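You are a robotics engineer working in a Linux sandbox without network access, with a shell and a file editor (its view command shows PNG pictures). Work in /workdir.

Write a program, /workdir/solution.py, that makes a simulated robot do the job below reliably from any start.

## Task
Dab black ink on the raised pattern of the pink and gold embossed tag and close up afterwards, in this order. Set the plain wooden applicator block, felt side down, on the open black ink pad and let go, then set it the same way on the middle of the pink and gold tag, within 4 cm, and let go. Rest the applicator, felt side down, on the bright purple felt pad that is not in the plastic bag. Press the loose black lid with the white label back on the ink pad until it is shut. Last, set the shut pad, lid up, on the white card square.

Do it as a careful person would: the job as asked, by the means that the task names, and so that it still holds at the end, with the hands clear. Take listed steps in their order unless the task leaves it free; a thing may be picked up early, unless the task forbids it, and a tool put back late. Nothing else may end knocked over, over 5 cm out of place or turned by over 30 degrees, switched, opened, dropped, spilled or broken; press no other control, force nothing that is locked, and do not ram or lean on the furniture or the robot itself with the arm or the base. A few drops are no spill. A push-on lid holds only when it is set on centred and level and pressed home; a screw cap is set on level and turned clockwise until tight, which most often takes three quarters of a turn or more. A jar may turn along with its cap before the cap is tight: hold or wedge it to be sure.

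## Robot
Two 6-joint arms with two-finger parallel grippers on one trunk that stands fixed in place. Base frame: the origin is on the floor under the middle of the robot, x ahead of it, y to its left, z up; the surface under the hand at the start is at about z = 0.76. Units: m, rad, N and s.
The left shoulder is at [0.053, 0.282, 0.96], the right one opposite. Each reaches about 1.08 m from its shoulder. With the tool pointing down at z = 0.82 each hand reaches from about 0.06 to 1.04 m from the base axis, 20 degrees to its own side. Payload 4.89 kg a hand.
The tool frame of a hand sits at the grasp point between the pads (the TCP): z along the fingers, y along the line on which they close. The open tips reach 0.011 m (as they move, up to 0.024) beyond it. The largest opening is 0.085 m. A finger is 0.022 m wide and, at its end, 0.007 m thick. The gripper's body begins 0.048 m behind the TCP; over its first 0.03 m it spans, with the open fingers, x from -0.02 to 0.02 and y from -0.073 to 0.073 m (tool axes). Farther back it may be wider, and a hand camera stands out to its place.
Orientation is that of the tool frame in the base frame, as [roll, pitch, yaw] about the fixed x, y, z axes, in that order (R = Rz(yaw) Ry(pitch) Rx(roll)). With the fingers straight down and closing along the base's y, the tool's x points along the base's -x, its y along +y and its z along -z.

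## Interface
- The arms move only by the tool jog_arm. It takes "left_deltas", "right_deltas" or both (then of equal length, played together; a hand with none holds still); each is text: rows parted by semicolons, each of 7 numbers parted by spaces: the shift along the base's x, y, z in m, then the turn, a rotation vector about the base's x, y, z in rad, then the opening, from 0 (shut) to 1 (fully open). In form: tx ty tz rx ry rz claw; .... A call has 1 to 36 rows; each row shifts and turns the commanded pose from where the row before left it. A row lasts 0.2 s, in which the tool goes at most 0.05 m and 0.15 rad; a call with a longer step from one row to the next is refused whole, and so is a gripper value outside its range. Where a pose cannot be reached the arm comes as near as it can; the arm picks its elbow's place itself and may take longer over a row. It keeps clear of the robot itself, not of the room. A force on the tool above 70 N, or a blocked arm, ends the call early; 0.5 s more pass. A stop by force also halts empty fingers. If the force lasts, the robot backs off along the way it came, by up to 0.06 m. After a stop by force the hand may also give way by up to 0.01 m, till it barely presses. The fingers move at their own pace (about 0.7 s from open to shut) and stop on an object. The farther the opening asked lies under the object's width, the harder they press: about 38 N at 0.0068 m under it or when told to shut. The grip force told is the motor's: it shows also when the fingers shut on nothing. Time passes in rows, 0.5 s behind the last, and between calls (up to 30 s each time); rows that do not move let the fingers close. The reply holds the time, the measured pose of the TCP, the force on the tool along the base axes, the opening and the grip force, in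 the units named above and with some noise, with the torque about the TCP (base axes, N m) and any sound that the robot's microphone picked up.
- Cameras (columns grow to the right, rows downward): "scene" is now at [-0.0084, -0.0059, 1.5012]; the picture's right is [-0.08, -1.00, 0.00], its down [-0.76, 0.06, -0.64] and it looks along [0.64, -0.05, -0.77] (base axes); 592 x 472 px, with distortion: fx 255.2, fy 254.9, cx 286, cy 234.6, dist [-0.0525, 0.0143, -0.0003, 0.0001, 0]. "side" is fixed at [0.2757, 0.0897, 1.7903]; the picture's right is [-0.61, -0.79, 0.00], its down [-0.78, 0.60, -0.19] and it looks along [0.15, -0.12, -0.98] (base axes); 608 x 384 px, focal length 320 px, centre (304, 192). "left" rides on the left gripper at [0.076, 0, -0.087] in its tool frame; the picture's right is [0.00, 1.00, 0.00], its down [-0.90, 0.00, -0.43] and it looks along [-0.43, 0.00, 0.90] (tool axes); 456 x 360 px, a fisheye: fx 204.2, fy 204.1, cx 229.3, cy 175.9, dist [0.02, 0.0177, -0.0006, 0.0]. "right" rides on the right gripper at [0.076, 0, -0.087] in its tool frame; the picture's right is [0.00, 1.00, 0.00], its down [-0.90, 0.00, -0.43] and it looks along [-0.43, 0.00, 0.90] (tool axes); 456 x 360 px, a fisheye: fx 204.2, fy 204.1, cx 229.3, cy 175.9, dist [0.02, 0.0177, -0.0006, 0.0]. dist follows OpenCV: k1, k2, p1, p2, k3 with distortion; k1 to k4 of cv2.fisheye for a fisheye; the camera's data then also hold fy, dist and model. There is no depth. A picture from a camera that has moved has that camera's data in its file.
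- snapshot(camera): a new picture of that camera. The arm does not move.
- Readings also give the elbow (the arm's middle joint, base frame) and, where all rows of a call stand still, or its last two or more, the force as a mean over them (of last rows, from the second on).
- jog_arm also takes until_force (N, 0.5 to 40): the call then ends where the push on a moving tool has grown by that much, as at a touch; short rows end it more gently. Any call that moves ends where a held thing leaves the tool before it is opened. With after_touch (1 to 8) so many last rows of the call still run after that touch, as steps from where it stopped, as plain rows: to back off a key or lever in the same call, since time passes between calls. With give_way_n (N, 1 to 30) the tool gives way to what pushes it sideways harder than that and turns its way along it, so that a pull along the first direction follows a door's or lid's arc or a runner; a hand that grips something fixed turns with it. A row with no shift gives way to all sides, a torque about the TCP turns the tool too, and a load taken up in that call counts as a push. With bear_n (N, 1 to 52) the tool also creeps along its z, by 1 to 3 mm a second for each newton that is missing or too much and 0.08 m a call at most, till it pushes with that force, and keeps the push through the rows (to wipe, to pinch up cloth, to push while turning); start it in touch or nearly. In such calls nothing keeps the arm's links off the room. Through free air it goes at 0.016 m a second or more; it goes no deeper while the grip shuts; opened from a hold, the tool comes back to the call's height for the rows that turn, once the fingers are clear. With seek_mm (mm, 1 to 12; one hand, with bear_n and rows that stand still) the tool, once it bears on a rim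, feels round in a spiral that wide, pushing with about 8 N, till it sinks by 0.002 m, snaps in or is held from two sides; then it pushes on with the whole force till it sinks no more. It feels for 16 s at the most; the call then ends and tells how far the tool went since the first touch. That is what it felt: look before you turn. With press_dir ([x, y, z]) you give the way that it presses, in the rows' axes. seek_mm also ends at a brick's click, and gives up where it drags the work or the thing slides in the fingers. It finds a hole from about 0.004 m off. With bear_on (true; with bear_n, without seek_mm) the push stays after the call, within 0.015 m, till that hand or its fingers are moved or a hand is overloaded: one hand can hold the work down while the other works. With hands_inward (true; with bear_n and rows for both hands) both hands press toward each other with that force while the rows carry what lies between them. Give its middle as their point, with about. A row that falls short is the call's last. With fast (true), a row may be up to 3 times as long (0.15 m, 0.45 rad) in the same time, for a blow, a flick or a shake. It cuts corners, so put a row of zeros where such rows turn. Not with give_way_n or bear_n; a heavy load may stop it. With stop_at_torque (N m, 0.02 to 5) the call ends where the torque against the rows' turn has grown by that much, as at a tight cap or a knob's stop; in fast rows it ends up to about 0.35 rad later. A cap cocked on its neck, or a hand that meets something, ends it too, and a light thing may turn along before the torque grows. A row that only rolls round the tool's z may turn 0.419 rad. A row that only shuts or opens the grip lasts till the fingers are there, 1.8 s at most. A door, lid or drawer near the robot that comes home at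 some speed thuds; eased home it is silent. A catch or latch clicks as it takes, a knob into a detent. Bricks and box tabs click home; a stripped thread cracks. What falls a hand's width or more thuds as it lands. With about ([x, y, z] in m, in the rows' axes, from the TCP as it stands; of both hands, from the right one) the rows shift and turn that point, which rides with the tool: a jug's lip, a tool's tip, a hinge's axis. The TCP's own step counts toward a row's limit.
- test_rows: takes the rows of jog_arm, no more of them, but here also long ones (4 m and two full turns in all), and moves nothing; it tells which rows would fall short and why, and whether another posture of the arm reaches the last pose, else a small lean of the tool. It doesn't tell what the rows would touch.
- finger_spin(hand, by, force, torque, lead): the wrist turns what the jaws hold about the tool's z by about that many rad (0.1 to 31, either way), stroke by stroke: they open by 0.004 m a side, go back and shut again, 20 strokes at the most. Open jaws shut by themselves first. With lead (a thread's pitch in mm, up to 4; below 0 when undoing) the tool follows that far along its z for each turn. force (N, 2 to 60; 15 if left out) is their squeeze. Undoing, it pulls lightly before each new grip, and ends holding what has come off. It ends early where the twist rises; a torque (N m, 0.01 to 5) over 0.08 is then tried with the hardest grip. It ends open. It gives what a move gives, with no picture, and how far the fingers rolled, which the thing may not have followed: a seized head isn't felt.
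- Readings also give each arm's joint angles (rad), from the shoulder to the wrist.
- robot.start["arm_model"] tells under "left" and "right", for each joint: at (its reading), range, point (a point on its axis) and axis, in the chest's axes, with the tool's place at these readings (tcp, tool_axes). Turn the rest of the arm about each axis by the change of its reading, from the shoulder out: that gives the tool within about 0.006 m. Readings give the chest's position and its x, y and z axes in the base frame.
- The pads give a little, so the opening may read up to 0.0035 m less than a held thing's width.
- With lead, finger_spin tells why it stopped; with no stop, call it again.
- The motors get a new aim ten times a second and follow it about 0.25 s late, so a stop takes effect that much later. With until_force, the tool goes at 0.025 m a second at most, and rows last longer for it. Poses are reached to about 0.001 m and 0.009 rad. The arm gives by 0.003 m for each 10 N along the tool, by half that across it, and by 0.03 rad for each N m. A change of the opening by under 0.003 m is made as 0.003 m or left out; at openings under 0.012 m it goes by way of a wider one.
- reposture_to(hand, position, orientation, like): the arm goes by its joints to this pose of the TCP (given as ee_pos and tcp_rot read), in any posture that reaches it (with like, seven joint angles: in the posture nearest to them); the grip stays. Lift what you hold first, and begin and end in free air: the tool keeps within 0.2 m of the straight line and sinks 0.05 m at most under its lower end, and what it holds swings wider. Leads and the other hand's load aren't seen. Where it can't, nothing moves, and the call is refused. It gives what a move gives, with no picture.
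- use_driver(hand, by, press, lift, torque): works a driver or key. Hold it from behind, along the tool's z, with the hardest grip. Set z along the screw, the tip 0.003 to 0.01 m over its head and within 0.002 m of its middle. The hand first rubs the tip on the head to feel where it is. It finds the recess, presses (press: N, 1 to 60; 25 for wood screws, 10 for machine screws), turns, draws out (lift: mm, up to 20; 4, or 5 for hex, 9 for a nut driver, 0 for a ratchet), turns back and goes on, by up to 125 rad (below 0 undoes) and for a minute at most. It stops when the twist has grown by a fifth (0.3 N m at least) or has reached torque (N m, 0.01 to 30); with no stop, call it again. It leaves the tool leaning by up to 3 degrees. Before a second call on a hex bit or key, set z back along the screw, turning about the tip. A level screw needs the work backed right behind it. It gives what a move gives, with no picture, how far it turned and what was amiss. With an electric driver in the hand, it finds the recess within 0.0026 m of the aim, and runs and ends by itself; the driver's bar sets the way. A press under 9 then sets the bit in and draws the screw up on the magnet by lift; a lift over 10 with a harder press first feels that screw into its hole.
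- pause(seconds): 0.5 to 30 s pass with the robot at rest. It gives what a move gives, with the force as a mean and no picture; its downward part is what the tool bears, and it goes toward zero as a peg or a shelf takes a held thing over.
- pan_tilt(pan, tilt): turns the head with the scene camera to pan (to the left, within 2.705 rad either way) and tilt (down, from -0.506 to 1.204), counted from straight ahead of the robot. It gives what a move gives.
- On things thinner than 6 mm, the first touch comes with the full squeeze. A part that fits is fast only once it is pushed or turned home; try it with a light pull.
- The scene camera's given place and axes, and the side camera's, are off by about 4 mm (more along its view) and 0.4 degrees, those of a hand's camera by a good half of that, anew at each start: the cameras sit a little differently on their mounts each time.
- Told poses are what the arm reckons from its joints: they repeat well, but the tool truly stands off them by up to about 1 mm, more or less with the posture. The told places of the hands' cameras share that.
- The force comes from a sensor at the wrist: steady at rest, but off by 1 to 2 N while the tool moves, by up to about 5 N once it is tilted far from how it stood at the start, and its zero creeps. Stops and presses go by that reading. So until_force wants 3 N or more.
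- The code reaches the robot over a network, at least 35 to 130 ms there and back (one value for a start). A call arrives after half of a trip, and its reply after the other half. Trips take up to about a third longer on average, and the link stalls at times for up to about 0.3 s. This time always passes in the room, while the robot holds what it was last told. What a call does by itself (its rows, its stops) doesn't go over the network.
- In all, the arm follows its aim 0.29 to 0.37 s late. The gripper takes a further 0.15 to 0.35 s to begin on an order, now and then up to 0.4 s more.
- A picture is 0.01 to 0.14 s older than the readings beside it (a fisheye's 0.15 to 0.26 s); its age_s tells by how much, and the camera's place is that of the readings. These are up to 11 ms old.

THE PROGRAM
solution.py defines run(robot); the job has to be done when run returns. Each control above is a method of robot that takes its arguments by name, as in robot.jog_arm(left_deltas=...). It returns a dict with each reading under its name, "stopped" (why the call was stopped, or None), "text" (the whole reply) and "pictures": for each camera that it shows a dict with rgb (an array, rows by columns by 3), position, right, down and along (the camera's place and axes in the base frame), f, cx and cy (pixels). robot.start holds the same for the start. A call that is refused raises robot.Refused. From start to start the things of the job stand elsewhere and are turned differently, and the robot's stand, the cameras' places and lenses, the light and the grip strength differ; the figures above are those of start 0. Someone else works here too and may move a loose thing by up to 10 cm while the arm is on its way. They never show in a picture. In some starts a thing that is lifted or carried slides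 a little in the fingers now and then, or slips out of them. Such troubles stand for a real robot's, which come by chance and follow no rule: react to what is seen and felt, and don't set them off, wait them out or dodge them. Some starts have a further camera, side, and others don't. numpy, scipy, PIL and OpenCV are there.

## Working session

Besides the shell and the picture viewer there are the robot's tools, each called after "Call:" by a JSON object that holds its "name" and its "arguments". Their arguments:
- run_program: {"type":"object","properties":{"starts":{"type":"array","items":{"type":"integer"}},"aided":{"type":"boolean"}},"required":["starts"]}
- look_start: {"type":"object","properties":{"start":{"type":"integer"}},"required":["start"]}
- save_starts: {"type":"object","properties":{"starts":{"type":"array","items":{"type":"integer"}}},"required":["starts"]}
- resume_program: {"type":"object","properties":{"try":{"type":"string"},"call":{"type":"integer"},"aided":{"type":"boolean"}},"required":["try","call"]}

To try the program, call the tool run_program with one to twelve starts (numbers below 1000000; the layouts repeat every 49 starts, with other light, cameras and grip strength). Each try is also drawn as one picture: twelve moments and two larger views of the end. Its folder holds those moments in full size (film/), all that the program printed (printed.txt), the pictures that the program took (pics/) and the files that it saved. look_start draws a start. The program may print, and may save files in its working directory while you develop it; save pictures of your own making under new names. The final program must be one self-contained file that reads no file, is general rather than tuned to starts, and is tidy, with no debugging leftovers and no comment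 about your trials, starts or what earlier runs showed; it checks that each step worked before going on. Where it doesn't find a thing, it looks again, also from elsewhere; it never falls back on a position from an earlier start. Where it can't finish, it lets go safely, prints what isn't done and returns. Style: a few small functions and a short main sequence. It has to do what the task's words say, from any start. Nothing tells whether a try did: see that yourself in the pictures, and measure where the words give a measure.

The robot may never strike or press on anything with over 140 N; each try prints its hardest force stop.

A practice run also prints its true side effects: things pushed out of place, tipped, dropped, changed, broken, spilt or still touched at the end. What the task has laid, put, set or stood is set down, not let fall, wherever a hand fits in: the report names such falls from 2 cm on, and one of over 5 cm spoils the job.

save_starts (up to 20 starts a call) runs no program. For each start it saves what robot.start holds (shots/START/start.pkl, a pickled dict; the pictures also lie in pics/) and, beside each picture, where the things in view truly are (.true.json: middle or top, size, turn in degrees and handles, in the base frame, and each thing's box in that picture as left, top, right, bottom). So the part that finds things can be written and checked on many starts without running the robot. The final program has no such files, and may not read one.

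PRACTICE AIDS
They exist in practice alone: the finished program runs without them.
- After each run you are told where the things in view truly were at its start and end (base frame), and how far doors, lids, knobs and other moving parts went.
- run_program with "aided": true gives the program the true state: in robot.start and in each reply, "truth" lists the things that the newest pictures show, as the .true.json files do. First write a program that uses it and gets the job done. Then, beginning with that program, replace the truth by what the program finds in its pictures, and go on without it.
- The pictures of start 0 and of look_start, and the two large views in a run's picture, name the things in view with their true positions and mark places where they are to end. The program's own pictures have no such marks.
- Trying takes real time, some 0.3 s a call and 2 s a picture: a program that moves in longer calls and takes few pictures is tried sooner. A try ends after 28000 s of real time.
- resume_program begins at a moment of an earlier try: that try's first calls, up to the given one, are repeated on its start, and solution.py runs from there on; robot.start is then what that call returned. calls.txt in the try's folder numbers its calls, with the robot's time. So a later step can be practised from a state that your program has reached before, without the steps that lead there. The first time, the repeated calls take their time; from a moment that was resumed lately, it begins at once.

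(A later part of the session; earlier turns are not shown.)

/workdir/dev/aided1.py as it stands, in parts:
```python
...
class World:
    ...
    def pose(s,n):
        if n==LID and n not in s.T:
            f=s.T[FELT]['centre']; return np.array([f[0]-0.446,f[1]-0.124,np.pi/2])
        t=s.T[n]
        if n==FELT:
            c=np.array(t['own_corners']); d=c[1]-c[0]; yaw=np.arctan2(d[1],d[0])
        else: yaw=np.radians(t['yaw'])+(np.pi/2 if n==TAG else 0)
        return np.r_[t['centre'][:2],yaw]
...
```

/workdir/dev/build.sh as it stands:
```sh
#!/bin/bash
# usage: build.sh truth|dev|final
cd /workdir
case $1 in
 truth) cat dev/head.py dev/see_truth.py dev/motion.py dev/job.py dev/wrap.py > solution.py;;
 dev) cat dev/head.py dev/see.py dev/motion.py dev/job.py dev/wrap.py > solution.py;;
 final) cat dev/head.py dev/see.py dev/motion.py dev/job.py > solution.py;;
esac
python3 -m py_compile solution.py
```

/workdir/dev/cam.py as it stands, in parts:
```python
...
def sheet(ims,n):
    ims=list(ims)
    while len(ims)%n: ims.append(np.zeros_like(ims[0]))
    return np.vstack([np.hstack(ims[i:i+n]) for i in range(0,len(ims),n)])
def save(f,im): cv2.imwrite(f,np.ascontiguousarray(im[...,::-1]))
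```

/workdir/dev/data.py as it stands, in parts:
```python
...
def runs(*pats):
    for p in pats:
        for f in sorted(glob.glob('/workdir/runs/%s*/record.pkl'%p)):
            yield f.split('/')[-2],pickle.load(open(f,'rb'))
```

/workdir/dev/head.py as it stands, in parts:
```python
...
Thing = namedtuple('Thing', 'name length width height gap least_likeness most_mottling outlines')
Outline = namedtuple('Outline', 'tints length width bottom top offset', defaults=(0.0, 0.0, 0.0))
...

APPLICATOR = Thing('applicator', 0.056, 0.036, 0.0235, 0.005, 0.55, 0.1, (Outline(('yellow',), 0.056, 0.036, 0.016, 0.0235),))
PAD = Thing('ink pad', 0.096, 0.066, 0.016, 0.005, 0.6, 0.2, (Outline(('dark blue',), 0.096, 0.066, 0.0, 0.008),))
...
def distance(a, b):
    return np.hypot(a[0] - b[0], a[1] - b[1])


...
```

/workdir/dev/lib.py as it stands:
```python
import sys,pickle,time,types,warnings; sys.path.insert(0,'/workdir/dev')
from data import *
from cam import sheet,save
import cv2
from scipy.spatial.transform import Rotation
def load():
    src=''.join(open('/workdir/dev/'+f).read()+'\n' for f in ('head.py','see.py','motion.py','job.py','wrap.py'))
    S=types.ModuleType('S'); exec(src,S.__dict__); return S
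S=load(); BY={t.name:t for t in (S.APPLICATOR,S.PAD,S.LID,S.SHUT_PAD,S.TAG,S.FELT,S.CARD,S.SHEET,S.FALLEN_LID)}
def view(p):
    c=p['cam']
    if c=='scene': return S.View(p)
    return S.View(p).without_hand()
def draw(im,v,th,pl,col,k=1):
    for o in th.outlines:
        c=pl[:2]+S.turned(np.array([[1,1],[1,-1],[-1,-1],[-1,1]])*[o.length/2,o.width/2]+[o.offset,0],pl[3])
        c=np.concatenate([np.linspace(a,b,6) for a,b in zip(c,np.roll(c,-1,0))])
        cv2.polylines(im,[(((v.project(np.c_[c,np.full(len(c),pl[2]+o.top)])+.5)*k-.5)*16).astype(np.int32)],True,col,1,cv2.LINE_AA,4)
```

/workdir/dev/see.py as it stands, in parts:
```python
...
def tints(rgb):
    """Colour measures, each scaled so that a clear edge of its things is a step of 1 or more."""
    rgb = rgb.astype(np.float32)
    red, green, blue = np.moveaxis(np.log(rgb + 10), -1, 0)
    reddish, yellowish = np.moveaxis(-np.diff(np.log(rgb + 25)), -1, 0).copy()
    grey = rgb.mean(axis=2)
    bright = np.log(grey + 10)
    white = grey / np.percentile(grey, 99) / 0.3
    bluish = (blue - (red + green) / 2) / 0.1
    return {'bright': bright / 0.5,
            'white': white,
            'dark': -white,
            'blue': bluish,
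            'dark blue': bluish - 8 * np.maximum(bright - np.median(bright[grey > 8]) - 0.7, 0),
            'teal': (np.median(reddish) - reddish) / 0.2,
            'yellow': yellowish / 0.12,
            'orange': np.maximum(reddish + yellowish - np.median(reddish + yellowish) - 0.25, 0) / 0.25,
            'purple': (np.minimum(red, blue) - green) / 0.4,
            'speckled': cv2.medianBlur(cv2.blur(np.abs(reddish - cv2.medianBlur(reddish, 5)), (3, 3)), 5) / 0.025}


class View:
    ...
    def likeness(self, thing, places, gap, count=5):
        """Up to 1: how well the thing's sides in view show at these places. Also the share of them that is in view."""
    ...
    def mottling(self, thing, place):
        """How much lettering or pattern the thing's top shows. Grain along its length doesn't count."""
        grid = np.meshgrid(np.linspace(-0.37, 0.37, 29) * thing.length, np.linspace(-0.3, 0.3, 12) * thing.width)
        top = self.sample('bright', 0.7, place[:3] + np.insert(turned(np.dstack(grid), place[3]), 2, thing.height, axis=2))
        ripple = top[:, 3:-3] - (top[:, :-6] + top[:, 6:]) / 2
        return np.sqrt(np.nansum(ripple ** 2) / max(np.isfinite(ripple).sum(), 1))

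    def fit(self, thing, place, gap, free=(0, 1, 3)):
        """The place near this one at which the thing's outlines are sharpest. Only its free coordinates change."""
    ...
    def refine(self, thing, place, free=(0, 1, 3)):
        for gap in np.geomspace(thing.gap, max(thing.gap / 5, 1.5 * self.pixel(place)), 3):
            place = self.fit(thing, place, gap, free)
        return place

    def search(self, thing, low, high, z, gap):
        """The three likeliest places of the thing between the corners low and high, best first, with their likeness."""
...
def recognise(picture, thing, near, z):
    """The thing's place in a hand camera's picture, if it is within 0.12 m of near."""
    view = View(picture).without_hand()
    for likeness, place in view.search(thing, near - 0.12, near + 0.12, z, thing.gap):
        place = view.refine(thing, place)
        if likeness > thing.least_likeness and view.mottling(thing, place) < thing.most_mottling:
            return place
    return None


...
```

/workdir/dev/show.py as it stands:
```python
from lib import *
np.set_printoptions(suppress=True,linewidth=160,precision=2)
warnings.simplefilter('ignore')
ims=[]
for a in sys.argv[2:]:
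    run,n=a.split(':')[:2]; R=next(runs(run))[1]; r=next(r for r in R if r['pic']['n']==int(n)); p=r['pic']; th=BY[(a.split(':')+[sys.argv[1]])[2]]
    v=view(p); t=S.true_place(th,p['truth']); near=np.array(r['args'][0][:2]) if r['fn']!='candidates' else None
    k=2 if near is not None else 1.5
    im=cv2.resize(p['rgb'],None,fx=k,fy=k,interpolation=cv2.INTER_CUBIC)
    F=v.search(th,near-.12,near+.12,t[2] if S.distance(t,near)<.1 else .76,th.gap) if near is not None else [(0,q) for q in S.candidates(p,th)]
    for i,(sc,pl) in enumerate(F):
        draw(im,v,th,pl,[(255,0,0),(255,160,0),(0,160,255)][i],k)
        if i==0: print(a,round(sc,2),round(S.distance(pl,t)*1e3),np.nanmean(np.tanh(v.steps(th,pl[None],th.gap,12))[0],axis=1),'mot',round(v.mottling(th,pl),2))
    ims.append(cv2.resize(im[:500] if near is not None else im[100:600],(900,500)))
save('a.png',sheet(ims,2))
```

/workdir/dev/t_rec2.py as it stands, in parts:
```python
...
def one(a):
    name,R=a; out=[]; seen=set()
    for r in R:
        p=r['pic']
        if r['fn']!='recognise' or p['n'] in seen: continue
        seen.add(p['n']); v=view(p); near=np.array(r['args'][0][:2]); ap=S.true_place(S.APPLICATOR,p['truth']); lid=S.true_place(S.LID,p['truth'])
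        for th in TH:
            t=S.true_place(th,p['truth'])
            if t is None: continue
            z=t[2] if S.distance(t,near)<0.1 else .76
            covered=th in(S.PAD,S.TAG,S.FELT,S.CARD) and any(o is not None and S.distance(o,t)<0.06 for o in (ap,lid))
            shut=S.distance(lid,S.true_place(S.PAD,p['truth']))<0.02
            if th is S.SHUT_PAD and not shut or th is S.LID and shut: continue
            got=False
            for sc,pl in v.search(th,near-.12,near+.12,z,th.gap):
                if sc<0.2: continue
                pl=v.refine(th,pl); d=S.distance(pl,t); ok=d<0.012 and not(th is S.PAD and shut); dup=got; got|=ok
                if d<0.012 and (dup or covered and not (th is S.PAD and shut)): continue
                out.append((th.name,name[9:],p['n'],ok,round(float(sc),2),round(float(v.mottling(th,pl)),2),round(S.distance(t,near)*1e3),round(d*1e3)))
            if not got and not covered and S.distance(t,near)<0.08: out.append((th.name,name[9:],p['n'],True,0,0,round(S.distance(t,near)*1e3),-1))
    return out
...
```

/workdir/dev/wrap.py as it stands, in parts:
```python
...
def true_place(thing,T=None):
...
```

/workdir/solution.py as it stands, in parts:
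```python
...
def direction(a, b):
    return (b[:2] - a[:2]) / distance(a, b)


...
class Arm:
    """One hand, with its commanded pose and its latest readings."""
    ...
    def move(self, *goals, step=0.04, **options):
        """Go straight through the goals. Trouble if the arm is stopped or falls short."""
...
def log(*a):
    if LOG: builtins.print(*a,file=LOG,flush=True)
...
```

```bash
cd /workdir; cat > dev/exp_side.py <<'E'

def job(robot):
    L,R=Arm(robot,'left'),Arm(robot,'right')
    L.opening=0.028
    take=np.array([0.689,0.152,0.7912,L.pose[3],0]); way=direction(np.array([0.705,0.059]),take)
    for far in np.arange(0.005,0.065,0.005):
        L.move(take+np.r_[far*way,0.015+far/6,0,0],step=0.001)
        o=robot.snapshot(camera='right'); f=robot.pause(seconds=0.6)['left_wrist_force']
        log('F',round(far,3),f,[(t['name'][:9],t['centre'],t.get('top_z'),t.get('tilt')) for t in o['truth'] if 'brown' in t['name'] or 'sheet' in t['name']])
E
dev/build.sh dev; cat dev/exp_side.py >> solution.py
```

```text
(no output)
```

Call:
{"name": "resume_program", "arguments": {"try": "038_start201", "call": 19, "aided": true}}

```text
start 201: the program ran to its end; ended at 90 s after 38 calls; force stops 0; side effects: applicator is still touched; craft sheet is still touched; picture: runs/041_start201/film.png
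truly, at the start (base frame, m): wooden ink applicator middle [0.69, 0.15, 0.773], turned 159.0 degrees; black ink pad middle [0.7, -0.175, 0.768], turned -43.0 degrees; inked embossed tag middle [0.462, 0.23, 0.761], turned 32.0 degrees; purple felt pad middle [0.966, 0.124, 0.761], its own corners [[0.941, 0.131, 0.761], [0.966, 0.103, 0.761], [0.986, 0.113, 0.761], [0.968, 0.147, 0.761]], 100% lying open; white mount board square middle [0.448, -0.163, 0.761], turned -19.0 degrees; upper die middle [0.862, -0.385, 0.848], slid to -0.0 (shut 0.0, open 0.038); press lever middle [0.918, -0.385, 0.997], turned to -0.0 degrees (shut 0.0, open 80.0); embossing press middle [0.87, -0.385, 0.837], turned -90.0 degrees; smooth foil tag middle [0.88, -0.211, 0.761], turned -94.0 degrees; fluted lid middle [0.721, 0.339, 0.78], turned -120.0 degrees; embossed silver tag middle [0.855, -0.099, 0.761], turned -82.0 degrees; embossing powder jar middle [0.721, 0.339, 0.771], turned -120.0 degrees; lamp head middle [0.835, 0.397, 1.303], turned to -0.0 degrees (shut -30.0, open 30.0); ink pad lid middle [0.52, 0.0, 0.766], turned -90.0 degrees; foil tape roll middle [0.806, 0.397, 0.768], turned -90.0 degrees; green felt pad middle [0.844, 0.335, 0.77], its own corners [[0.823, 0.345, 0.766], [0.839, 0.313, 0.771], [0.864, 0.323, 0.774], [0.851, 0.357, 0.77]], 100% lying open
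truly, at the end (base frame, m): wooden ink applicator middle [0.68, 0.211, 0.798], turned 159.0 degrees; black ink pad middle [0.7, -0.175, 0.768], turned -43.0 degrees; inked embossed tag middle [0.462, 0.23, 0.761], turned 32.0 degrees; purple felt pad middle [0.966, 0.124, 0.761], its own corners [[0.941, 0.131, 0.761], [0.966, 0.103, 0.761], [0.986, 0.113, 0.761], [0.968, 0.147, 0.761]], 100% lying open; white mount board square middle [0.448, -0.163, 0.761], turned -19.0 degrees; used brown applicator felt middle [0.68, 0.211, 0.786], turned 159.0 degrees; stained craft sheet middle [0.797, 0.127, 0.76], its own corners [[0.654, 0.231, 0.761], [0.662, 0.011, 0.76], [0.941, 0.022, 0.76], [0.932, 0.242, 0.76]], 100% lying open; fluted lid middle [0.721, 0.339, 0.78], turned -120.0 degrees; ink pad lid middle [0.52, 0.0, 0.766], turned -90.0 degrees; speckled grey felt pad middle [0.878, 0.247, 0.762], its own corners [[0.855, 0.262, 0.761], [0.857, 0.233, 0.762], [0.901, 0.233, 0.762], [0.9, 0.262, 0.761]], 100% lying open; green felt pad middle [0.844, 0.335, 0.77], its own corners [[0.823, 0.345, 0.766], [0.839, 0.313, 0.771], [0.864, 0.323, 0.774], [0.851, 0.357, 0.77]], 100% lying open; embossed silver tag middle [0.855, -0.099, 0.761], turned -82.0 degrees; black felt pad middle [0.897, 0.206, 0.762], its own corners [[0.878, 0.222, 0.762], [0.877, 0.194, 0.762], [0.914, 0.19, 0.762], [0.92, 0.22, 0.762]], 100% lying open; foil tape roll middle [0.806, 0.397, 0.768], turned -90.0 degrees; magenta felt pad middle [0.857, 0.359, 0.765], its own corners [[0.848, 0.372, 0.762], [0.835, 0.352, 0.762], [0.867, 0.344, 0.767], [0.879, 0.366, 0.768]], 100% lying open; violet felt pad middle [0.894, 0.341, 0.767], its own corners [[0.873, 0.356, 0.77], [0.87, 0.325, 0.767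], [0.915, 0.325, 0.765], [0.918, 0.357, 0.768]], 100% lying open
truly, parts that move: upper die slides from 0 (shut) to 38 (open) mm: -0 at the start, -0 to -0 on the way, -0 at the end; press lever turns from 0 (shut) to 80 (open) degrees: -0 at the start, -0 to -0 on the way, -0 at the end; lamp head turns from -30 (shut) to 30 (open) degrees: -0 at the start, -0 to -0 on the way, -0 at the end
```

```bash
cd /workdir/dev; grep "^F" ../runs/041_start201/log.txt | cut -c1-200; python3 - <<'E'
from lib import *
import glob
f=sorted(glob.glob('../runs/041_start201/pics/*right.png'))[-12:]
save('a.png',sheet([cv2.resize(cv2.imread(a)[60:240,100:360,::-1],(390,270),interpolation=cv2.INTER_CUBIC) for a in f],4))
E
```

```text
F 0.005 [0.4, 0.1, -0.4] [('used brow', [0.689, 0.156, 0.777], None, 180), ('stained c', [0.798, 0.125, 0.765], 0.779, None)]
F 0.01 [0.0, -0.2, -0.5] [('used brow', [0.689, 0.161, 0.778], None, 180), ('stained c', [0.798, 0.125, 0.765], 0.779, None)]
F 0.015 [0.1, 0.1, -0.9] [('used brow', [0.688, 0.166, 0.779], None, 180), ('stained c', [0.798, 0.125, 0.765], 0.78, None)]
F 0.02 [0.0, -0.2, -0.5] [('used brow', [0.687, 0.171, 0.779], None, 180), ('stained c', [0.797, 0.125, 0.765], 0.781, None)]
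F 0.025 [0.1, -0.2, -0.7] [('used brow', [0.686, 0.176, 0.78], None, 180), ('stained c', [0.797, 0.126, 0.766], 0.782, None)]
F 0.03 [0.3, -0.2, -0.6] [('stained c', [0.797, 0.126, 0.765], 0.785, None)]
F 0.035 [0.1, -0.2, -0.6] [('used brow', [0.685, 0.186, 0.782], None, 180), ('stained c', [0.797, 0.127, 0.76], 0.763, None)]
F 0.04 [0.2, 0.3, -1.0] [('used brow', [0.684, 0.191, 0.783], None, 180), ('stained c', [0.797, 0.127, 0.76], 0.763, None)]
F 0.045 [0.4, 0.0, -0.8] [('used brow', [0.683, 0.196, 0.783], None, 180), ('stained c', [0.797, 0.127, 0.76], 0.763, None)]
F 0.05 [0.2, -0.4, -0.8] [('used brow', [0.682, 0.201, 0.784], None, 180), ('stained c', [0.797, 0.127, 0.76], 0.763, None)]
F 0.055 [0.2, 0.0, -0.8] [('used brow', [0.681, 0.206, 0.785], None, 180), ('stained c', [0.797, 0.127, 0.76], 0.763, None)]
F 0.06 [0.1, 0.0, -0.8] [('used brow', [0.68, 0.211, 0.786], None, 180), ('stained c', [0.797, 0.127, 0.76], 0.763, None)]
```

View /workdir/dev/a.png

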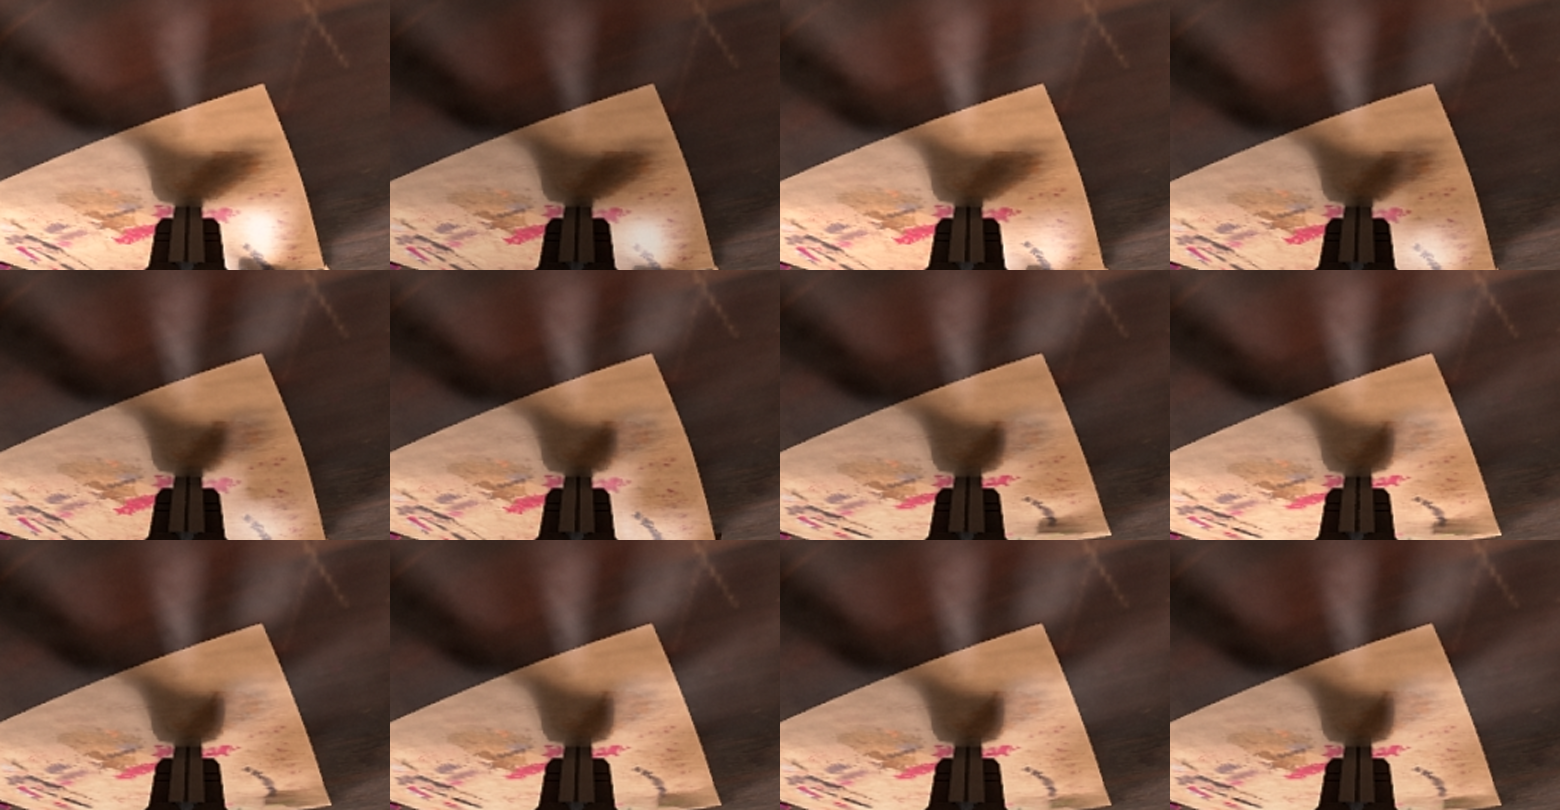

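```bash
cd /workdir; for r in 013_start12 014_start12 015_start12 015_start2 016_start2 017_start12 019_start2; do echo "--- $r"; (cat runs/$r/log.txt 2>/dev/null || cat runs/$r/printed.txt) | cut -c1-110 | head -14; done; sed -n 24,40p dev/exp_slow.py | cut -c1-200; sed -n 24,40p dev/exp_wipe.py | cut -c1-200
```

```text
--- 013_start12
  l 11 {} -> 3.0 [0.3596, 0.5202, 1.0004] [-0.   0.2] [-0.3, 0.0, -0.3] 0.0853 0.1 []
  r 12 {} -> 6.1 [0.3597, -0.5199, 1.0001] [-0.   0.2] [0.5, 0.7, 0.4] 0.0853 0.0 []
  snap scene s
  l 17 {} -> 11.5 [0.7086, 0.1424, 0.7986] [-65.1  34.4] [-0.8, 0.4, 0.4] 0.0 21.2 []
  l 12 {'until_force': 4} -> 14.0 [0.7085, 0.1426, 0.787] [-65.   34.4] [-0.2, 1.4, 1.7] 0.0 21.0 ['stopped in
  l 2 {} -> 15.2 [0.7085, 0.1426, 0.7868] [-65.1  34.6] [-1.6, 1.4, 7.4] 0.0 20.8 []
  OFF [ 0.70809294  0.14137871  0.784      -1.13446401  0.6       ] [ 0.7085      0.1426      0.7868     -1.13
  r 20 {} -> 19.9 [0.713, 0.0577, 0.8113] [1.09e+02 1.00e-01] [0.4, 0.4, -0.3] 0.0532 0.1 []
  r 3 {} -> 21.3 [0.7126, 0.0574, 0.7911] [1.089e+02 1.000e-01] [0.4, 0.2, 0.3] 0.0532 0.0 []
  r 1 {} -> 23.3 [0.713, 0.0574, 0.7911] [1.089e+02 1.000e-01] [0.4, -0.3, 2.1] 0.036 25.5 []
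  snap scene grip
MOVED wooden ink applicator [0.713, 0.058, 0.773] 109.0 -> [0.713, 0.058, 0.778] 109.0 0
  r 6 {} -> 25.4 [0.7128, 0.0575, 0.7955] [1.089e+02 1.000e-01] [0.2, -0.1, -0.5] 0.036 25.4 []
  snap scene up5
--- 014_start12
  l 11 {} -> 3.0 [0.3596, 0.5202, 1.0004] [-0.   0.2] [-0.3, 0.0, -0.3] 0.0853 0.1 []
  r 12 {} -> 6.1 [0.3596, -0.5195, 1.0002] [-0.   0.2] [0.6, 0.2, 0.4] 0.0853 0.0 []
  snap scene s
  l 16 {} -> 12.2 [0.7124, 0.059, 0.8402] [-70.8   0.1] [-0.8, -0.4, -0.1] 0.0853 0.0 []
  l 1 {} -> 15.3 [0.7115, 0.058, 0.8402] [-70.8   0.1] [0.2, -0.1, -0.1] 0.0 20.8 []
  l 1 {} -> 16.3 [0.7115, 0.0577, 0.8151] [-70.8   0.1] [0.0, -0.3, 0.1] 0.0 21.0 []
  l 25 {'until_force': 3} -> 19.1 [0.7114, 0.0579, 0.8074] [-70.8   0.1] [-0.2, 0.0, 1.1] 0.0 16.2 ['stopped i
  snap scene touch
  l 4 {} -> 20.8 [0.7115, 0.0579, 0.8072] [-70.8   0.1] [-2.6, 1.6, 10.9] 0.0 16.2 []
  OFF [ 0.712       0.058       0.8038     -1.23918377  0.        ] [ 0.7115      0.0579      0.8072     -1.23
  snap scene pressed 12
  l 7 {} -> 23.0 [0.7114, 0.0578, 0.8299] [-70.8   0.1] [0.0, -0.2, -0.2] 0.0 20.4 []
  snap scene off
  l 1 {} -> 24.6 [0.7114, 0.0578, 0.83] [-70.8   0.1] [-0.1, -0.1, 0.0] 0.048 0.1 []
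--- 015_start12
  l 11 {} -> 3.0 [0.3596, 0.5202, 1.0004] [-0.   0.2] [-0.3, 0.0, -0.3] 0.0853 0.1 []
  r 12 {} -> 6.1 [0.3596, -0.5195, 1.0002] [-0.   0.2] [0.6, 0.2, 0.4] 0.0853 0.0 []
  snap scene s
  r 20 {} -> 12.1 [0.7129, 0.0576, 0.8113] [1.092e+02 1.000e-01] [0.2, 0.2, 0.0] 0.0532 0.1 []
  r 3 {} -> 13.5 [0.7128, 0.0576, 0.7908] [1.091e+02 1.000e-01] [0.2, 0.4, -0.3] 0.0532 0.1 []
  r 1 {} -> 15.0 [0.7128, 0.0576, 0.7906] [1.091e+02 1.000e-01] [0.2, 0.2, -0.2] 0.036 25.6 []
  r 3 {} -> 16.4 [0.7128, 0.0576, 0.7905] [109.2   0.2] [-0.7, -0.5, 3.8] 0.036 26.4 []
  snap scene press
  l 17 {} -> 20.7 [0.7086, 0.1421, 0.7987] [-65.1  34.4] [0.2, 0.7, 0.4] 0.0 19.4 []
  l 12 {'until_force': 4} -> 23.1 [0.7084, 0.1424, 0.7871] [-65.   34.4] [-0.1, 0.4, 2.2] 0.0 19.0 ['stopped i
  l 3 {} -> 24.5 [0.7084, 0.1425, 0.7868] [-65.   34.6] [-2.0, 0.3, 12.1] 0.0 18.9 []
  OFF [ 0.70809294  0.14137871  0.7821     -1.13446401  0.6       ] [ 0.7084      0.1425      0.7868     -1.13
  snap scene pin
MOVED wooden ink applicator [0.712, 0.058, 0.773] 109.0 -> [0.712, 0.048, 0.774] 109.0 0
--- 015_start2
  l 11 {} -> 2.9 [0.3593, 0.5192, 1.0005] [0.  0.1] [-0.9, -0.3, -0.4] 0.0853 0.2 []
  r 11 {} -> 5.9 [0.3597, -0.52, 0.9992] [0.  0.2] [0.7, 0.5, 0.4] 0.0853 0.0 []
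  snap scene s
  r 21 {} -> 12.3 [0.7018, 0.139, 0.8114] [78.2 -0. ] [0.5, 0.3, 0.5] 0.0531 0.1 []
  r 3 {} -> 13.6 [0.702, 0.1388, 0.7912] [78.2 -0. ] [-0.1, 0.8, 0.8] 0.0531 0.1 []
  r 1 {} -> 15.6 [0.702, 0.1388, 0.7914] [78.1 -0. ] [0.1, 0.9, 1.2] 0.036 33.0 []
  r 3 {} -> 17.0 [0.702, 0.1388, 0.7913] [78.1  0.1] [-1.2, -0.1, 6.7] 0.036 33.0 []
  snap scene press
  l 15 {} -> 20.9 [0.6974, 0.2217, 0.7986] [-65.1  34.3] [-0.3, -1.3, 0.2] 0.0 19.8 []
  l 12 {'until_force': 4} -> 23.4 [0.698, 0.2222, 0.7862] [-65.1  34.3] [0.4, -1.0, 1.6] 0.0 19.9 ['stopped in
  l 3 {} -> 24.8 [0.6981, 0.2223, 0.786] [-65.3  34.5] [-2.2, -1.7, 11.6] 0.0 20.2 []
  OFF [ 0.69809294  0.22237871  0.7812     -1.13446401  0.6       ] [ 0.6981      0.2223      0.786      -1.13
  snap scene pin
MOVED wooden ink applicator [0.702, 0.139, 0.773] 78.0 -> [0.702, 0.129, 0.773] 78.0 0
--- 016_start2
MOVED wooden ink applicator [0.702, 0.134, 0.781] 78.0 -> [0.702, 0.134, 0.77] 78.0 0
MOVED stained craft sheet [0.699, 0.125, 0.76] None -> [0.705, 0.125, 0.76] None None
MOVED speckled grey felt pad [0.776, 0.246, 0.762] None -> [0.774, 0.249, 0.762] None None
MOVED black felt pad [0.795, 0.208, 0.762] None -> [0.795, 0.214, 0.762] None None
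  r 5 {'until_force': 3.5} -> 32.6 [0.7016, 0.1341, 0.7886] [78.1  0.1] [0.0, 0.4, 0.7] 0.036 32.7 ['stopped i
  r 1 {} -> 34.0 [0.7016, 0.134, 0.7886] [78.1  0.1] [-0.2, 0.4, 0.2] 0.0499 0.1 []
  r 2 {} -> 35.1 [0.7023, 0.1336, 0.8595] [78.1  0.1] [0.5, 0.4, -0.2] 0.0499 0.1 []
  snap right d
  l 3 {} -> 36.6 [0.6982, 0.2221, 0.8996] [-64.9  34.2] [0.2, -1.4, 0.2] 0.0 26.0 []
  l 13 {} -> 40.0 [0.3598, 0.5205, 1.0006] [-0.1 -0. ] [-0.6, -0.6, -0.1] 0.0853 0.0 []
  r 21 {} -> 45.0 [0.3588, -0.5194, 0.9991] [ 0.1 -0.1] [0.2, 1.0, -0.7] 0.0847 0.0 []
--- 017_start12
  l 11 {} -> 3.0 [0.3598, 0.5202, 0.9997] [-0.   0.1] [0.1, 0.3, -0.4] 0.0853 0.1 []
  r 12 {} -> 6.1 [0.3595, -0.5201, 0.9997] [-0.   0.2] [0.3, 0.4, 0.5] 0.0853 0.1 []
  snap scene s
  l 17 {} -> 11.5 [0.7085, 0.1429, 0.7985] [-65.   34.4] [-0.8, 0.5, 0.5] 0.0 20.6 []
  l 12 {'until_force': 4} -> 14.0 [0.7083, 0.1426, 0.7871] [-65.   34.4] [0.2, 1.5, 1.5] 0.0 21.1 ['stopped in
  l 3 {} -> 15.3 [0.7083, 0.1427, 0.7869] [-65.1  34.7] [-2.3, 1.4, 11.1] 0.0 21.3 []
  OFF [ 0.70809294  0.14137871  0.7821     -1.13446401  0.6       ] [ 0.7083     0.1427     0.7869    -1.13549
  r 20 {} -> 20.1 [0.7121, 0.0573, 0.8112] [108.9   0.2] [0.0, 0.3, -0.2] 0.0532 0.0 []
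  r 3 {} -> 21.4 [0.7119, 0.0574, 0.7906] [108.9   0.2] [0.0, -0.2, -0.1] 0.0532 0.0 []
  r 1 {} -> 23.5 [0.7117, 0.0572, 0.7906] [108.8   0.2] [-0.2, -0.3, 1.8] 0.036 25.5 []
MOVED black felt pad [0.794, 0.209, 0.762] None -> [0.791, 0.212, 0.762] None None
MOVED speckled grey felt pad [0.774, 0.246, 0.762] None -> [0.771, 0.248, 0.762] None None
  r 5 {} -> 25.2 [0.7118, 0.0573, 0.7904] [108.9   0.2] [-3.8, -1.0, 8.7] 0.036 25.4 []
  OFF [0.712      0.058      0.78713546 1.90240888 0.        ] [0.7118     0.0573     0.7904     1.90058188 0.
--- 019_start2
  l 11 {} -> 2.9 [0.3592, 0.5191, 1.0003] [0.  0.1] [-0.5, -0.2, -0.5] 0.0853 0.2 []
  r 11 {} -> 5.9 [0.3598, -0.5198, 0.9991] [0.  0.2] [0.7, 0.5, 0.4] 0.0853 0.0 []
  snap scene s
  r 21 {} -> 12.3 [0.7017, 0.1391, 0.8117] [78.1 -0. ] [0.6, 0.3, 0.5] 0.0473 0.1 []
  r 3 {} -> 13.6 [0.7017, 0.1389, 0.7912] [78.1 -0. ] [-0.1, 0.5, 0.8] 0.0473 0.0 []
  r 1 {} -> 15.6 [0.7017, 0.1389, 0.7914] [78.1 -0. ] [-0.2, 0.6, 1.1] 0.036 32.6 []
  snap scene grip
MOVED wooden ink applicator [0.702, 0.139, 0.773] 78.0 -> [0.702, 0.139, 0.789] 78.0 0
MOVED stained craft sheet [0.698, 0.125, 0.761] None -> [0.698, 0.125, 0.767] None None
  r 8 {} -> 19.4 [0.7016, 0.1389, 0.8066] [78.1 -0. ] [-0.2, 0.3, -0.7] 0.036 32.9 []
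  snap scene up
  l 14 {} -> 24.3 [0.6974, 0.2309, 0.8117] [-65.   34.4] [-0.1, -1.0, 0.4] 0.0 20.2 []
MOVED speckled grey felt pad [0.776, 0.245, 0.762] None -> [0.779, 0.245, 0.762] None None
MOVED black felt pad [0.794, 0.208, 0.762] None -> [0.797, 0.206, 0.763] None None
    pin.move(pin.at(pin.cmd[2]-0.003),step=0.002)
    lift.claw=0.62; lift.move(np.r_[a[:2],0.88,a[3:]],a+[0,0,.02,0,0]); lift.move(a,step=0.01); lift.grip(0); sh('grip')
    lift.move(lift.at(a[2]+0.005),step=0.001); sh('up5')
    b=lift.cmd.copy()
    for d in (0.005,0.01,0.02,0.03,0.045,0.06,0.08,0.1,0.12,0.14,0.16,0.18):
        lift.move(b+[0,d*lift.side,0,0,0],step=0.0005)
        if sh(str(d))<0.7645: break
    lift.move(lift.at(0.80)); sh('up')
    pin.move(pin.at(0.86)); pin.park(); robot.pan_tilt(pan=0.0,tilt=-0.4)
    lift.move(lift.at(a[2]-0.004),step=0.001); sh('press')
    b=lift.cmd.copy(); D=p[1]-dy-0.015+0.045
    for d in (0.01,0.03,0.06,D):
        lift.move(b+[0,d*lift.side,0,0,0],step=0.003); sh('%.3f'%d)
    lift.move(lift.at(0.82)); sh('up')
    pin.move(pin.at(0.86)); pin.park()
    lift.move(lift.at(0.78),step=0.004,until_force=3.5); lift.grip(0.05); lift.move(lift.at(0.86)); lift.park(); sh('down'); robot.pan_tilt(pan=0.0,tilt=-0.4)
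```

```bash
cd /workdir; python3 - <<'E'
import glob,re
for f in sorted(glob.glob('runs/02[0-5]_*/log.txt')+glob.glob('runs/038_*/log.txt')):
    L=open(f).read().split('\n')
    i=next((i for i,l in enumerate(L) if re.match(r'\d+ [lr] 36  t',l)),None)
    if i is None: continue
    out=[]; pre=[l for l in L[:i] if 'MOVED stained' in l]
    k=0
    for l in L[i:]:
        if re.match(r'\d+ [lr] \d+  t',l): k+=1
        if 'MOVED stained' in l: out.append((k,l.split()[-1]))
        if 'confirm' in l: break
    print(f[5:-8],[l.split()[-1] for l in pre],out,end=' | ')
E
```

```text
020_start51 ['0.779'] [(1, '0.791'), (2, '0.763')] | 020_start54 ['0.779'] [(1, '0.761')] | 020_start58 ['0.8', '0.798', '0.764', '0.779'] [(1, '0.764')] | 021_start61 ['0.779'] [(2, '0.761')] | 021_start69 [] [] | 021_start71 ['0.778'] [(1, '0.76')] | 021_start80 ['0.778'] [(1, '0.795'), (2, '0.762')] | 021_start90 ['0.78'] [(1, '0.762')] | 023_start100 ['0.763', '0.779'] [(2, '0.763')] | 023_start71 ['0.778'] [(1, '0.76')] | 023_start98 [] [] | 025_start147 [] [] | 025_start150 ['0.778'] [(1, '0.76')] | 025_start153 ['0.779'] [(1, '0.762')] | 025_start154 [] [] | 025_start155 ['0.778'] [(2, '0.76')] | 025_start158 ['0.781'] [] | 038_start153 ['0.779'] [(1, '0.761')] | 038_start201 ['0.779'] [(1, '0.766')] | 038_start203 [] [] | 038_start204 ['0.778'] [(2, '0.761')] | 038_start205 ['0.779'] [(1, '0.786'), (2, '0.761')] | 038_start207 ['0.781'] [] | 038_start208 ['0.779'] [(2, '0.761')] | 038_start209 ['0.78'] [(2, '0.761')] | 
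```

```bash
cd /workdir/dev; cat > t_app2.py <<'E'
from lib import *
np.set_printoptions(suppress=True,linewidth=160,precision=2)
A=S.APPLICATOR
rows=[]
for name,R in runs('021','023','024','025','038'):
    for r in R:
        p=r['pic']
        if r['fn']!='recognise' or r['thing']!='applicator': continue
        t=S.true_place(A,p['truth']); tag=S.true_place(S.TAG,p['truth'])
        if S.distance(t,r['args'][0])>0.05 or S.distance(t,tag)>0.05: continue
        v=view(p); v.tints['smooth']=-v.tints['speckled']
        g=p['rgb'].astype(np.float32); b=np.log(g[...,2]+25)-np.log(g[...,1]+25)
        o=[]
        for tn in (('yellow',),('smooth',),('yellow','smooth')):
            th=A._replace(outlines=(A.outlines[0]._replace(tints=tn),))
            pl=v.fit(th,t,th.gap); o.append(np.prod(v.likeness(th,pl[None],th.gap,12))); o.append(S.distance(v.refine(th,pl),t)*1e3)
        rows.append((o,name[9:],p['n']))
rows.sort(key=lambda r:r[0][0])
for r in rows[:14]: print(r[1],r[2],np.array(r[0]))
print(len(rows),np.mean([r[0] for r in rows],axis=0))
E
python3 t_app2.py
```

```text
200 165 [0.13 4.62 0.77 4.51 0.78 4.64]
200 191 [0.19 4.59 0.77 3.57 0.8  4.74]
200 38 [0.23 4.28 0.84 3.14 0.85 4.44]
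200 96 [0.33 4.29 0.66 4.43 0.74 4.58]
200 122 [0.35 4.52 0.58 4.34 0.69 3.32]
200 43 [0.38 4.73 0.74 2.68 0.75 3.39]
200 160 [0.39 5.   0.8  3.46 0.84 5.07]
200 216 [0.45 4.63 0.69 2.55 0.7  4.88]
200 147 [0.57 4.76 0.58 3.19 0.63 4.85]
200 149 [0.62 4.69 0.69 2.34 0.76 4.72]
88 42 [0.64 3.97 0.58 2.59 0.73 3.94]
88 38 [0.65 4.19 0.6  2.68 0.74 4.12]
207 51 [0.67 2.23 0.29 2.73 0.89 2.09]
207 47 [0.7  2.73 0.28 2.21 0.84 2.23]
82 [0.81 2.91 0.71 2.65 0.91 2.87]
```

```bash
cd /workdir/dev; python3 - <<'E'
h=open('head.py').read()
h=h.replace("APPLICATOR = Thing('applicator', 0.056, 0.036, 0.0235, 0.005, 0.55, 0.1, (Outline(('yellow',), 0.056, 0.036, 0.016, 0.0235),))",
"APPLICATOR = Thing('applicator', 0.056, 0.036, 0.0235, 0.005, 0.6, 0.08, (Outline(('yellow', 'smooth'), 0.056, 0.036, 0.016, 0.0235),))")
open('head.py','w').write(h)
s=open('see.py').read()
s=s.replace("""    return {'bright'""","""    speckled = cv2.medianBlur(cv2.blur(np.abs(reddish - cv2.medianBlur(reddish, 5)), (3, 3)), 5) / 0.025
    return {'bright'""")
s=s.replace("""'speckled': cv2.medianBlur(cv2.blur(np.abs(reddish - cv2.medianBlur(reddish, 5)), (3, 3)), 5) / 0.025}""","""'speckled': speckled,
            'smooth': -speckled}""")
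open('see.py','w').write(s)
E
sed -i 's/L\[:5\]/L[:7]/' t_rec2.py; time python3 t_rec2.py applicator 021 023 024 025 038 2>&1 | cut -c1-420
```

```text
applicator 289 0.6 0.08 
  weak true 207:11(0.55 m0.02 n3 d1) 200:147(0.64 m0.01 n14 d5) 200:122(0.69 m0.02 n4 d3) 200:216(0.70 m0.01 n14 d5) 88:42(0.73 m0.02 n0 d4) 88:38(0.74 m0.02 n0 d4) 154:11(0.74 m0.02 n2 d0) 
  mottled true 177:12(0.94 m0.06 n4 d4) 128:12(0.93 m0.05 n0 d2) 
  false plain 150:8(0.52 m0.07 n450 d425) 71:147(0.49 m0.04 n225 d217) 80:31(0.48 m0.03 n1 d50) 148:25(0.48 m0.03 n515 d615) 186:202(0.47 m0.06 n547 d677) 71:225(0.46 m0.05 n225 d213) 185:157(0.46 m0.05 n140 d76) 
  false strong 200:49(0.74 m0.10 n617 d649) 186:6(0.66 m0.11 n59 d128) 200:98(0.66 m0.11 n652 d650) 200:167(0.64 m0.11 n649 d646) 200:262(0.75 m0.11 n645 d646) 200:47(0.74 m0.12 n649 d649) 200:220(0.75 m0.12 n647 d646)
real	3m38.832s
user	6m52.125s
sys	0m5.998s
```

```bash
cd /workdir/dev; python3 show.py applicator 038_start207:11 038_start200:49 025_start154:11 024_start186:6; python3 - <<'E'
from lib import *
warnings.simplefilter('ignore')
for run,n in (('038_start200',49),('024_start186',6),('038_start200',98),('038_start200',167),('038_start200',262),('024_start177',12),('021_start128',12)):
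    R=next(runs(run))[1]; r=next(r for r in R if r['pic']['n']==n); v=view(r['pic']); near=np.array(r['args'][0][:2]); A=S.APPLICATOR
    print(run,n,[(round(float(sc),2),round(float(v.mottling(A,pl)),2),round(float(v.mottling(A,v.refine(A,pl))),2)) for sc,pl in v.search(A,near-.12,near+.12,.76,A.gap)])
E
```

```text
038_start207:11 0.55 3 [0.92 0.96 0.38 0.58] mot 0.02
038_start200:49 0.74 645 [0.98 0.72 0.72 0.88] mot 0.13
025_start154:11 0.74 2 [0.66 0.84 0.91 0.85] mot 0.02
024_start186:6 0.92 1 [0.94 0.99 0.88 0.99] mot 0.02
038_start200 49 [(0.74, 0.13, 0.1), (0.44, 0.23, 0.25), (0.29, 0.18, 0.18)]
024_start186 6 [(0.92, 0.02, 0.02), (0.66, 0.15, 0.11), (0.49, 0.18, 0.22)]
038_start200 98 [(0.66, 0.14, 0.11), (0.63, 0.26, 0.23), (0.28, 0.55, 0.55)]
038_start200 167 [(0.64, 0.14, 0.11), (0.64, 0.26, 0.23), (0.3, 0.38, 0.39)]
038_start200 262 [(0.75, 0.14, 0.11), (0.67, 0.26, 0.27), (0.3, 0.19, 0.19)]
024_start177 12 [(0.94, 0.06, 0.06), (0.52, 0.68, 0.77), (0.21, 0.36, 0.34)]
021_start128 12 [(0.93, 0.05, 0.05), (0.36, 0.56, 0.53), (0.16, 0.27, 0.27)]
```

View /workdir/dev/a.png

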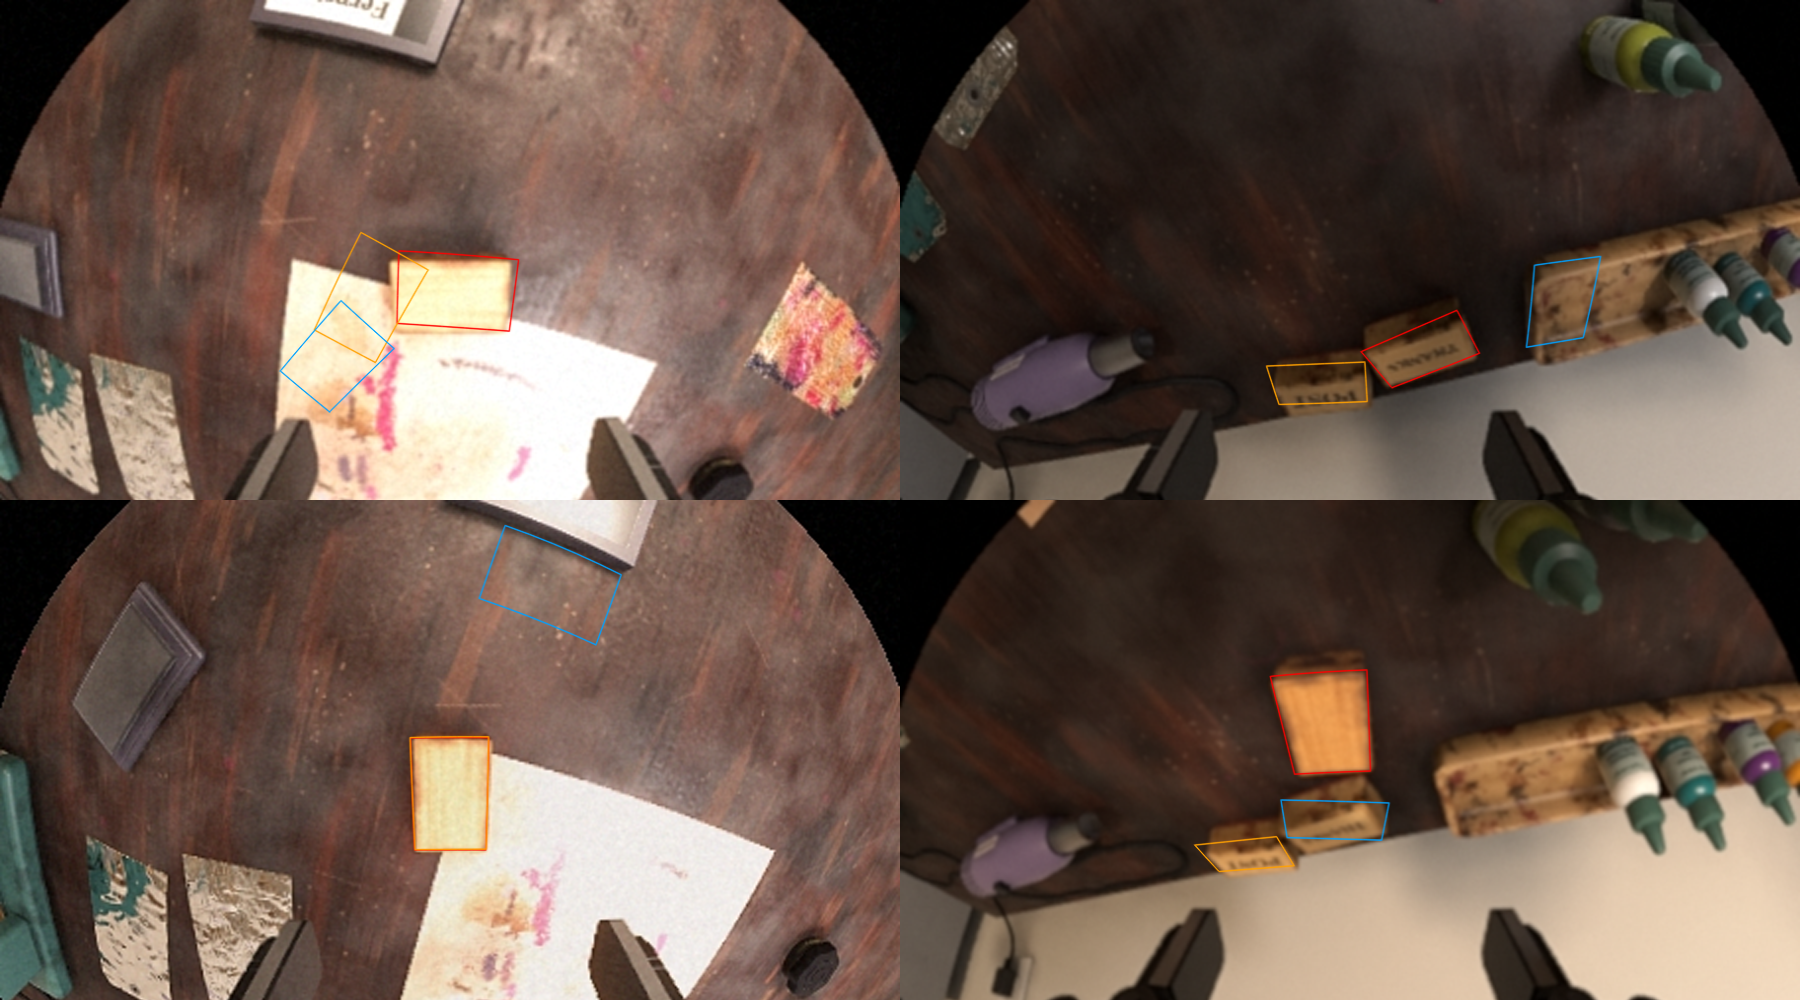

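```bash
cd /workdir/dev; python3 - <<'E'
h=open('head.py').read()
h=h.replace("0.0235, 0.005, 0.6, 0.08,","0.0235, 0.005, 0.52, 0.09,")
open('head.py','w').write(h)
s=open('see.py').read()
s=s.replace("""        place = view.refine(thing, place)
        if likeness > thing.least_likeness and view.mottling(thing, place) < thing.most_mottling:
            return place
""","""        if likeness > thing.least_likeness and view.mottling(thing, place) < thing.most_mottling:
            return view.refine(thing, place)
""")
open('see.py','w').write(s)
s=open('t_rec2.py').read()
s=s.replace("pl=v.refine(th,pl); d=","mo=v.mottling(th,pl); d=").replace("round(float(v.mottling(th,pl)),2)","round(float(mo),2)")
open('t_rec2.py','w').write(s)
E
time python3 t_rec2.py "applicator,ink pad,card" 024 025 038 2>&1 | cut -c1-330
```

```text
applicator 191 0.52 0.09 
  weak true 207:11(0.55 m0.02 n3 d3) 200:147(0.64 m0.01 n14 d4) 200:122(0.69 m0.02 n4 d4) 200:216(0.70 m0.01 n14 d1) 154:11(0.74 m0.02 n2 d2) 200:96(0.74 m0.01 n14 d4) 158:11(0.75 m0.02 n4 d3) 
  mottled true 177:12(0.94 m0.06 n4 d6) 173:6(0.85 m0.05 n17 d4) 
  false plain 150:8(0.52 m0.08 n450 d425) 148:25(0.48 m0.03 n515 d616) 186:202(0.47 m0.06 n547 d676) 157:128(0.46 m0.08 n564 d696) 185:157(0.46 m0.05 n140 d75) 186:132(0.46 m0.06 n547 d675) 201:34(0.46 m0.03 n474 d582) 
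  false strong 200:218(0.57 m0.09 n652 d646) 200:45(0.59 m0.10 n655 d649) 200:87(0.58 m0.10 n645 d646) 200:260(0.57 m0.10 n642 d645) 164:6(0.55 m0.11 n9 d105) 200:222(0.56 m0.11 n635 d645) 153:33(0.65 m0.12 n440 d440)
ink pad 97 0.6 0.2 
  weak true 157:102(0.33 m0.13 n73 d2) 153:79(0.47 m0.11 n2 d2) 157:68(0.55 m0.11 n73 d2) 153:81(0.66 m0.07 n58 d3) 153:97(0.66 m0.06 n63 d2) 153:113(0.66 m0.06 n62 d3) 177:68(0.68 m0.07 n61 d1) 
  mottled true 157:102(0.33 m0.13 n73 d2) 157:68(0.55 m0.11 n73 d2) 
  false plain 147:96(0.58 m0.10 n242 d341) 173:124(0.57 m0.10 n147 d237) 185:77(0.57 m0.18 n315 d370) 207:98(0.57 m0.09 n304 d401) 158:9(0.56 m0.10 n11 d132) 158:96(0.56 m0.09 n301 d397) 173:9(0.55 m0.09 n11 d141) 
  false strong 153:95(0.71 m0.41 n2 d80) 203:68(0.68 m0.52 n255 d252) 201:64(0.89 m0.57 n249 d251) 153:68(0.69 m0.58 n197 d199) 153:68(0.70 m0.58 n197 d199) 154:86(0.62 m0.62 n254 d254)
card 43 0.7 0.1 
  weak true 185:60(0.65 m0.03 n32 d1) 185:98(0.65 m0.02 n32 d1) 185:136(0.65 m0.01 n32 d1) 185:174(0.65 m0.02 n32 d1) 185:248(0.65 m0.02 n32 d1) 185:210(0.67 m0.01 n32 d3) 200:52(0.67 m0.03 n53 d2) 
  mottled true 155:81(0.85 m0.04 n4 d1) 185:60(0.65 m0.03 n32 d1) 
  false plain 148:6(0.51 m0.07 n688 d563) 148:12(0.50 m0.08 n686 d563) 185:72(0.46 m0.04 n333 d398) 185:148(0.46 m0.06 n333 d399) 185:222(0.46 m0.05 n333 d399) 185:110(0.45 m0.02 n333 d399) 185:260(0.45 m0.02 n333 d399) 
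  false strong 
real	3m55.254s
user	7m23.848s
sys	0m7.068s
```

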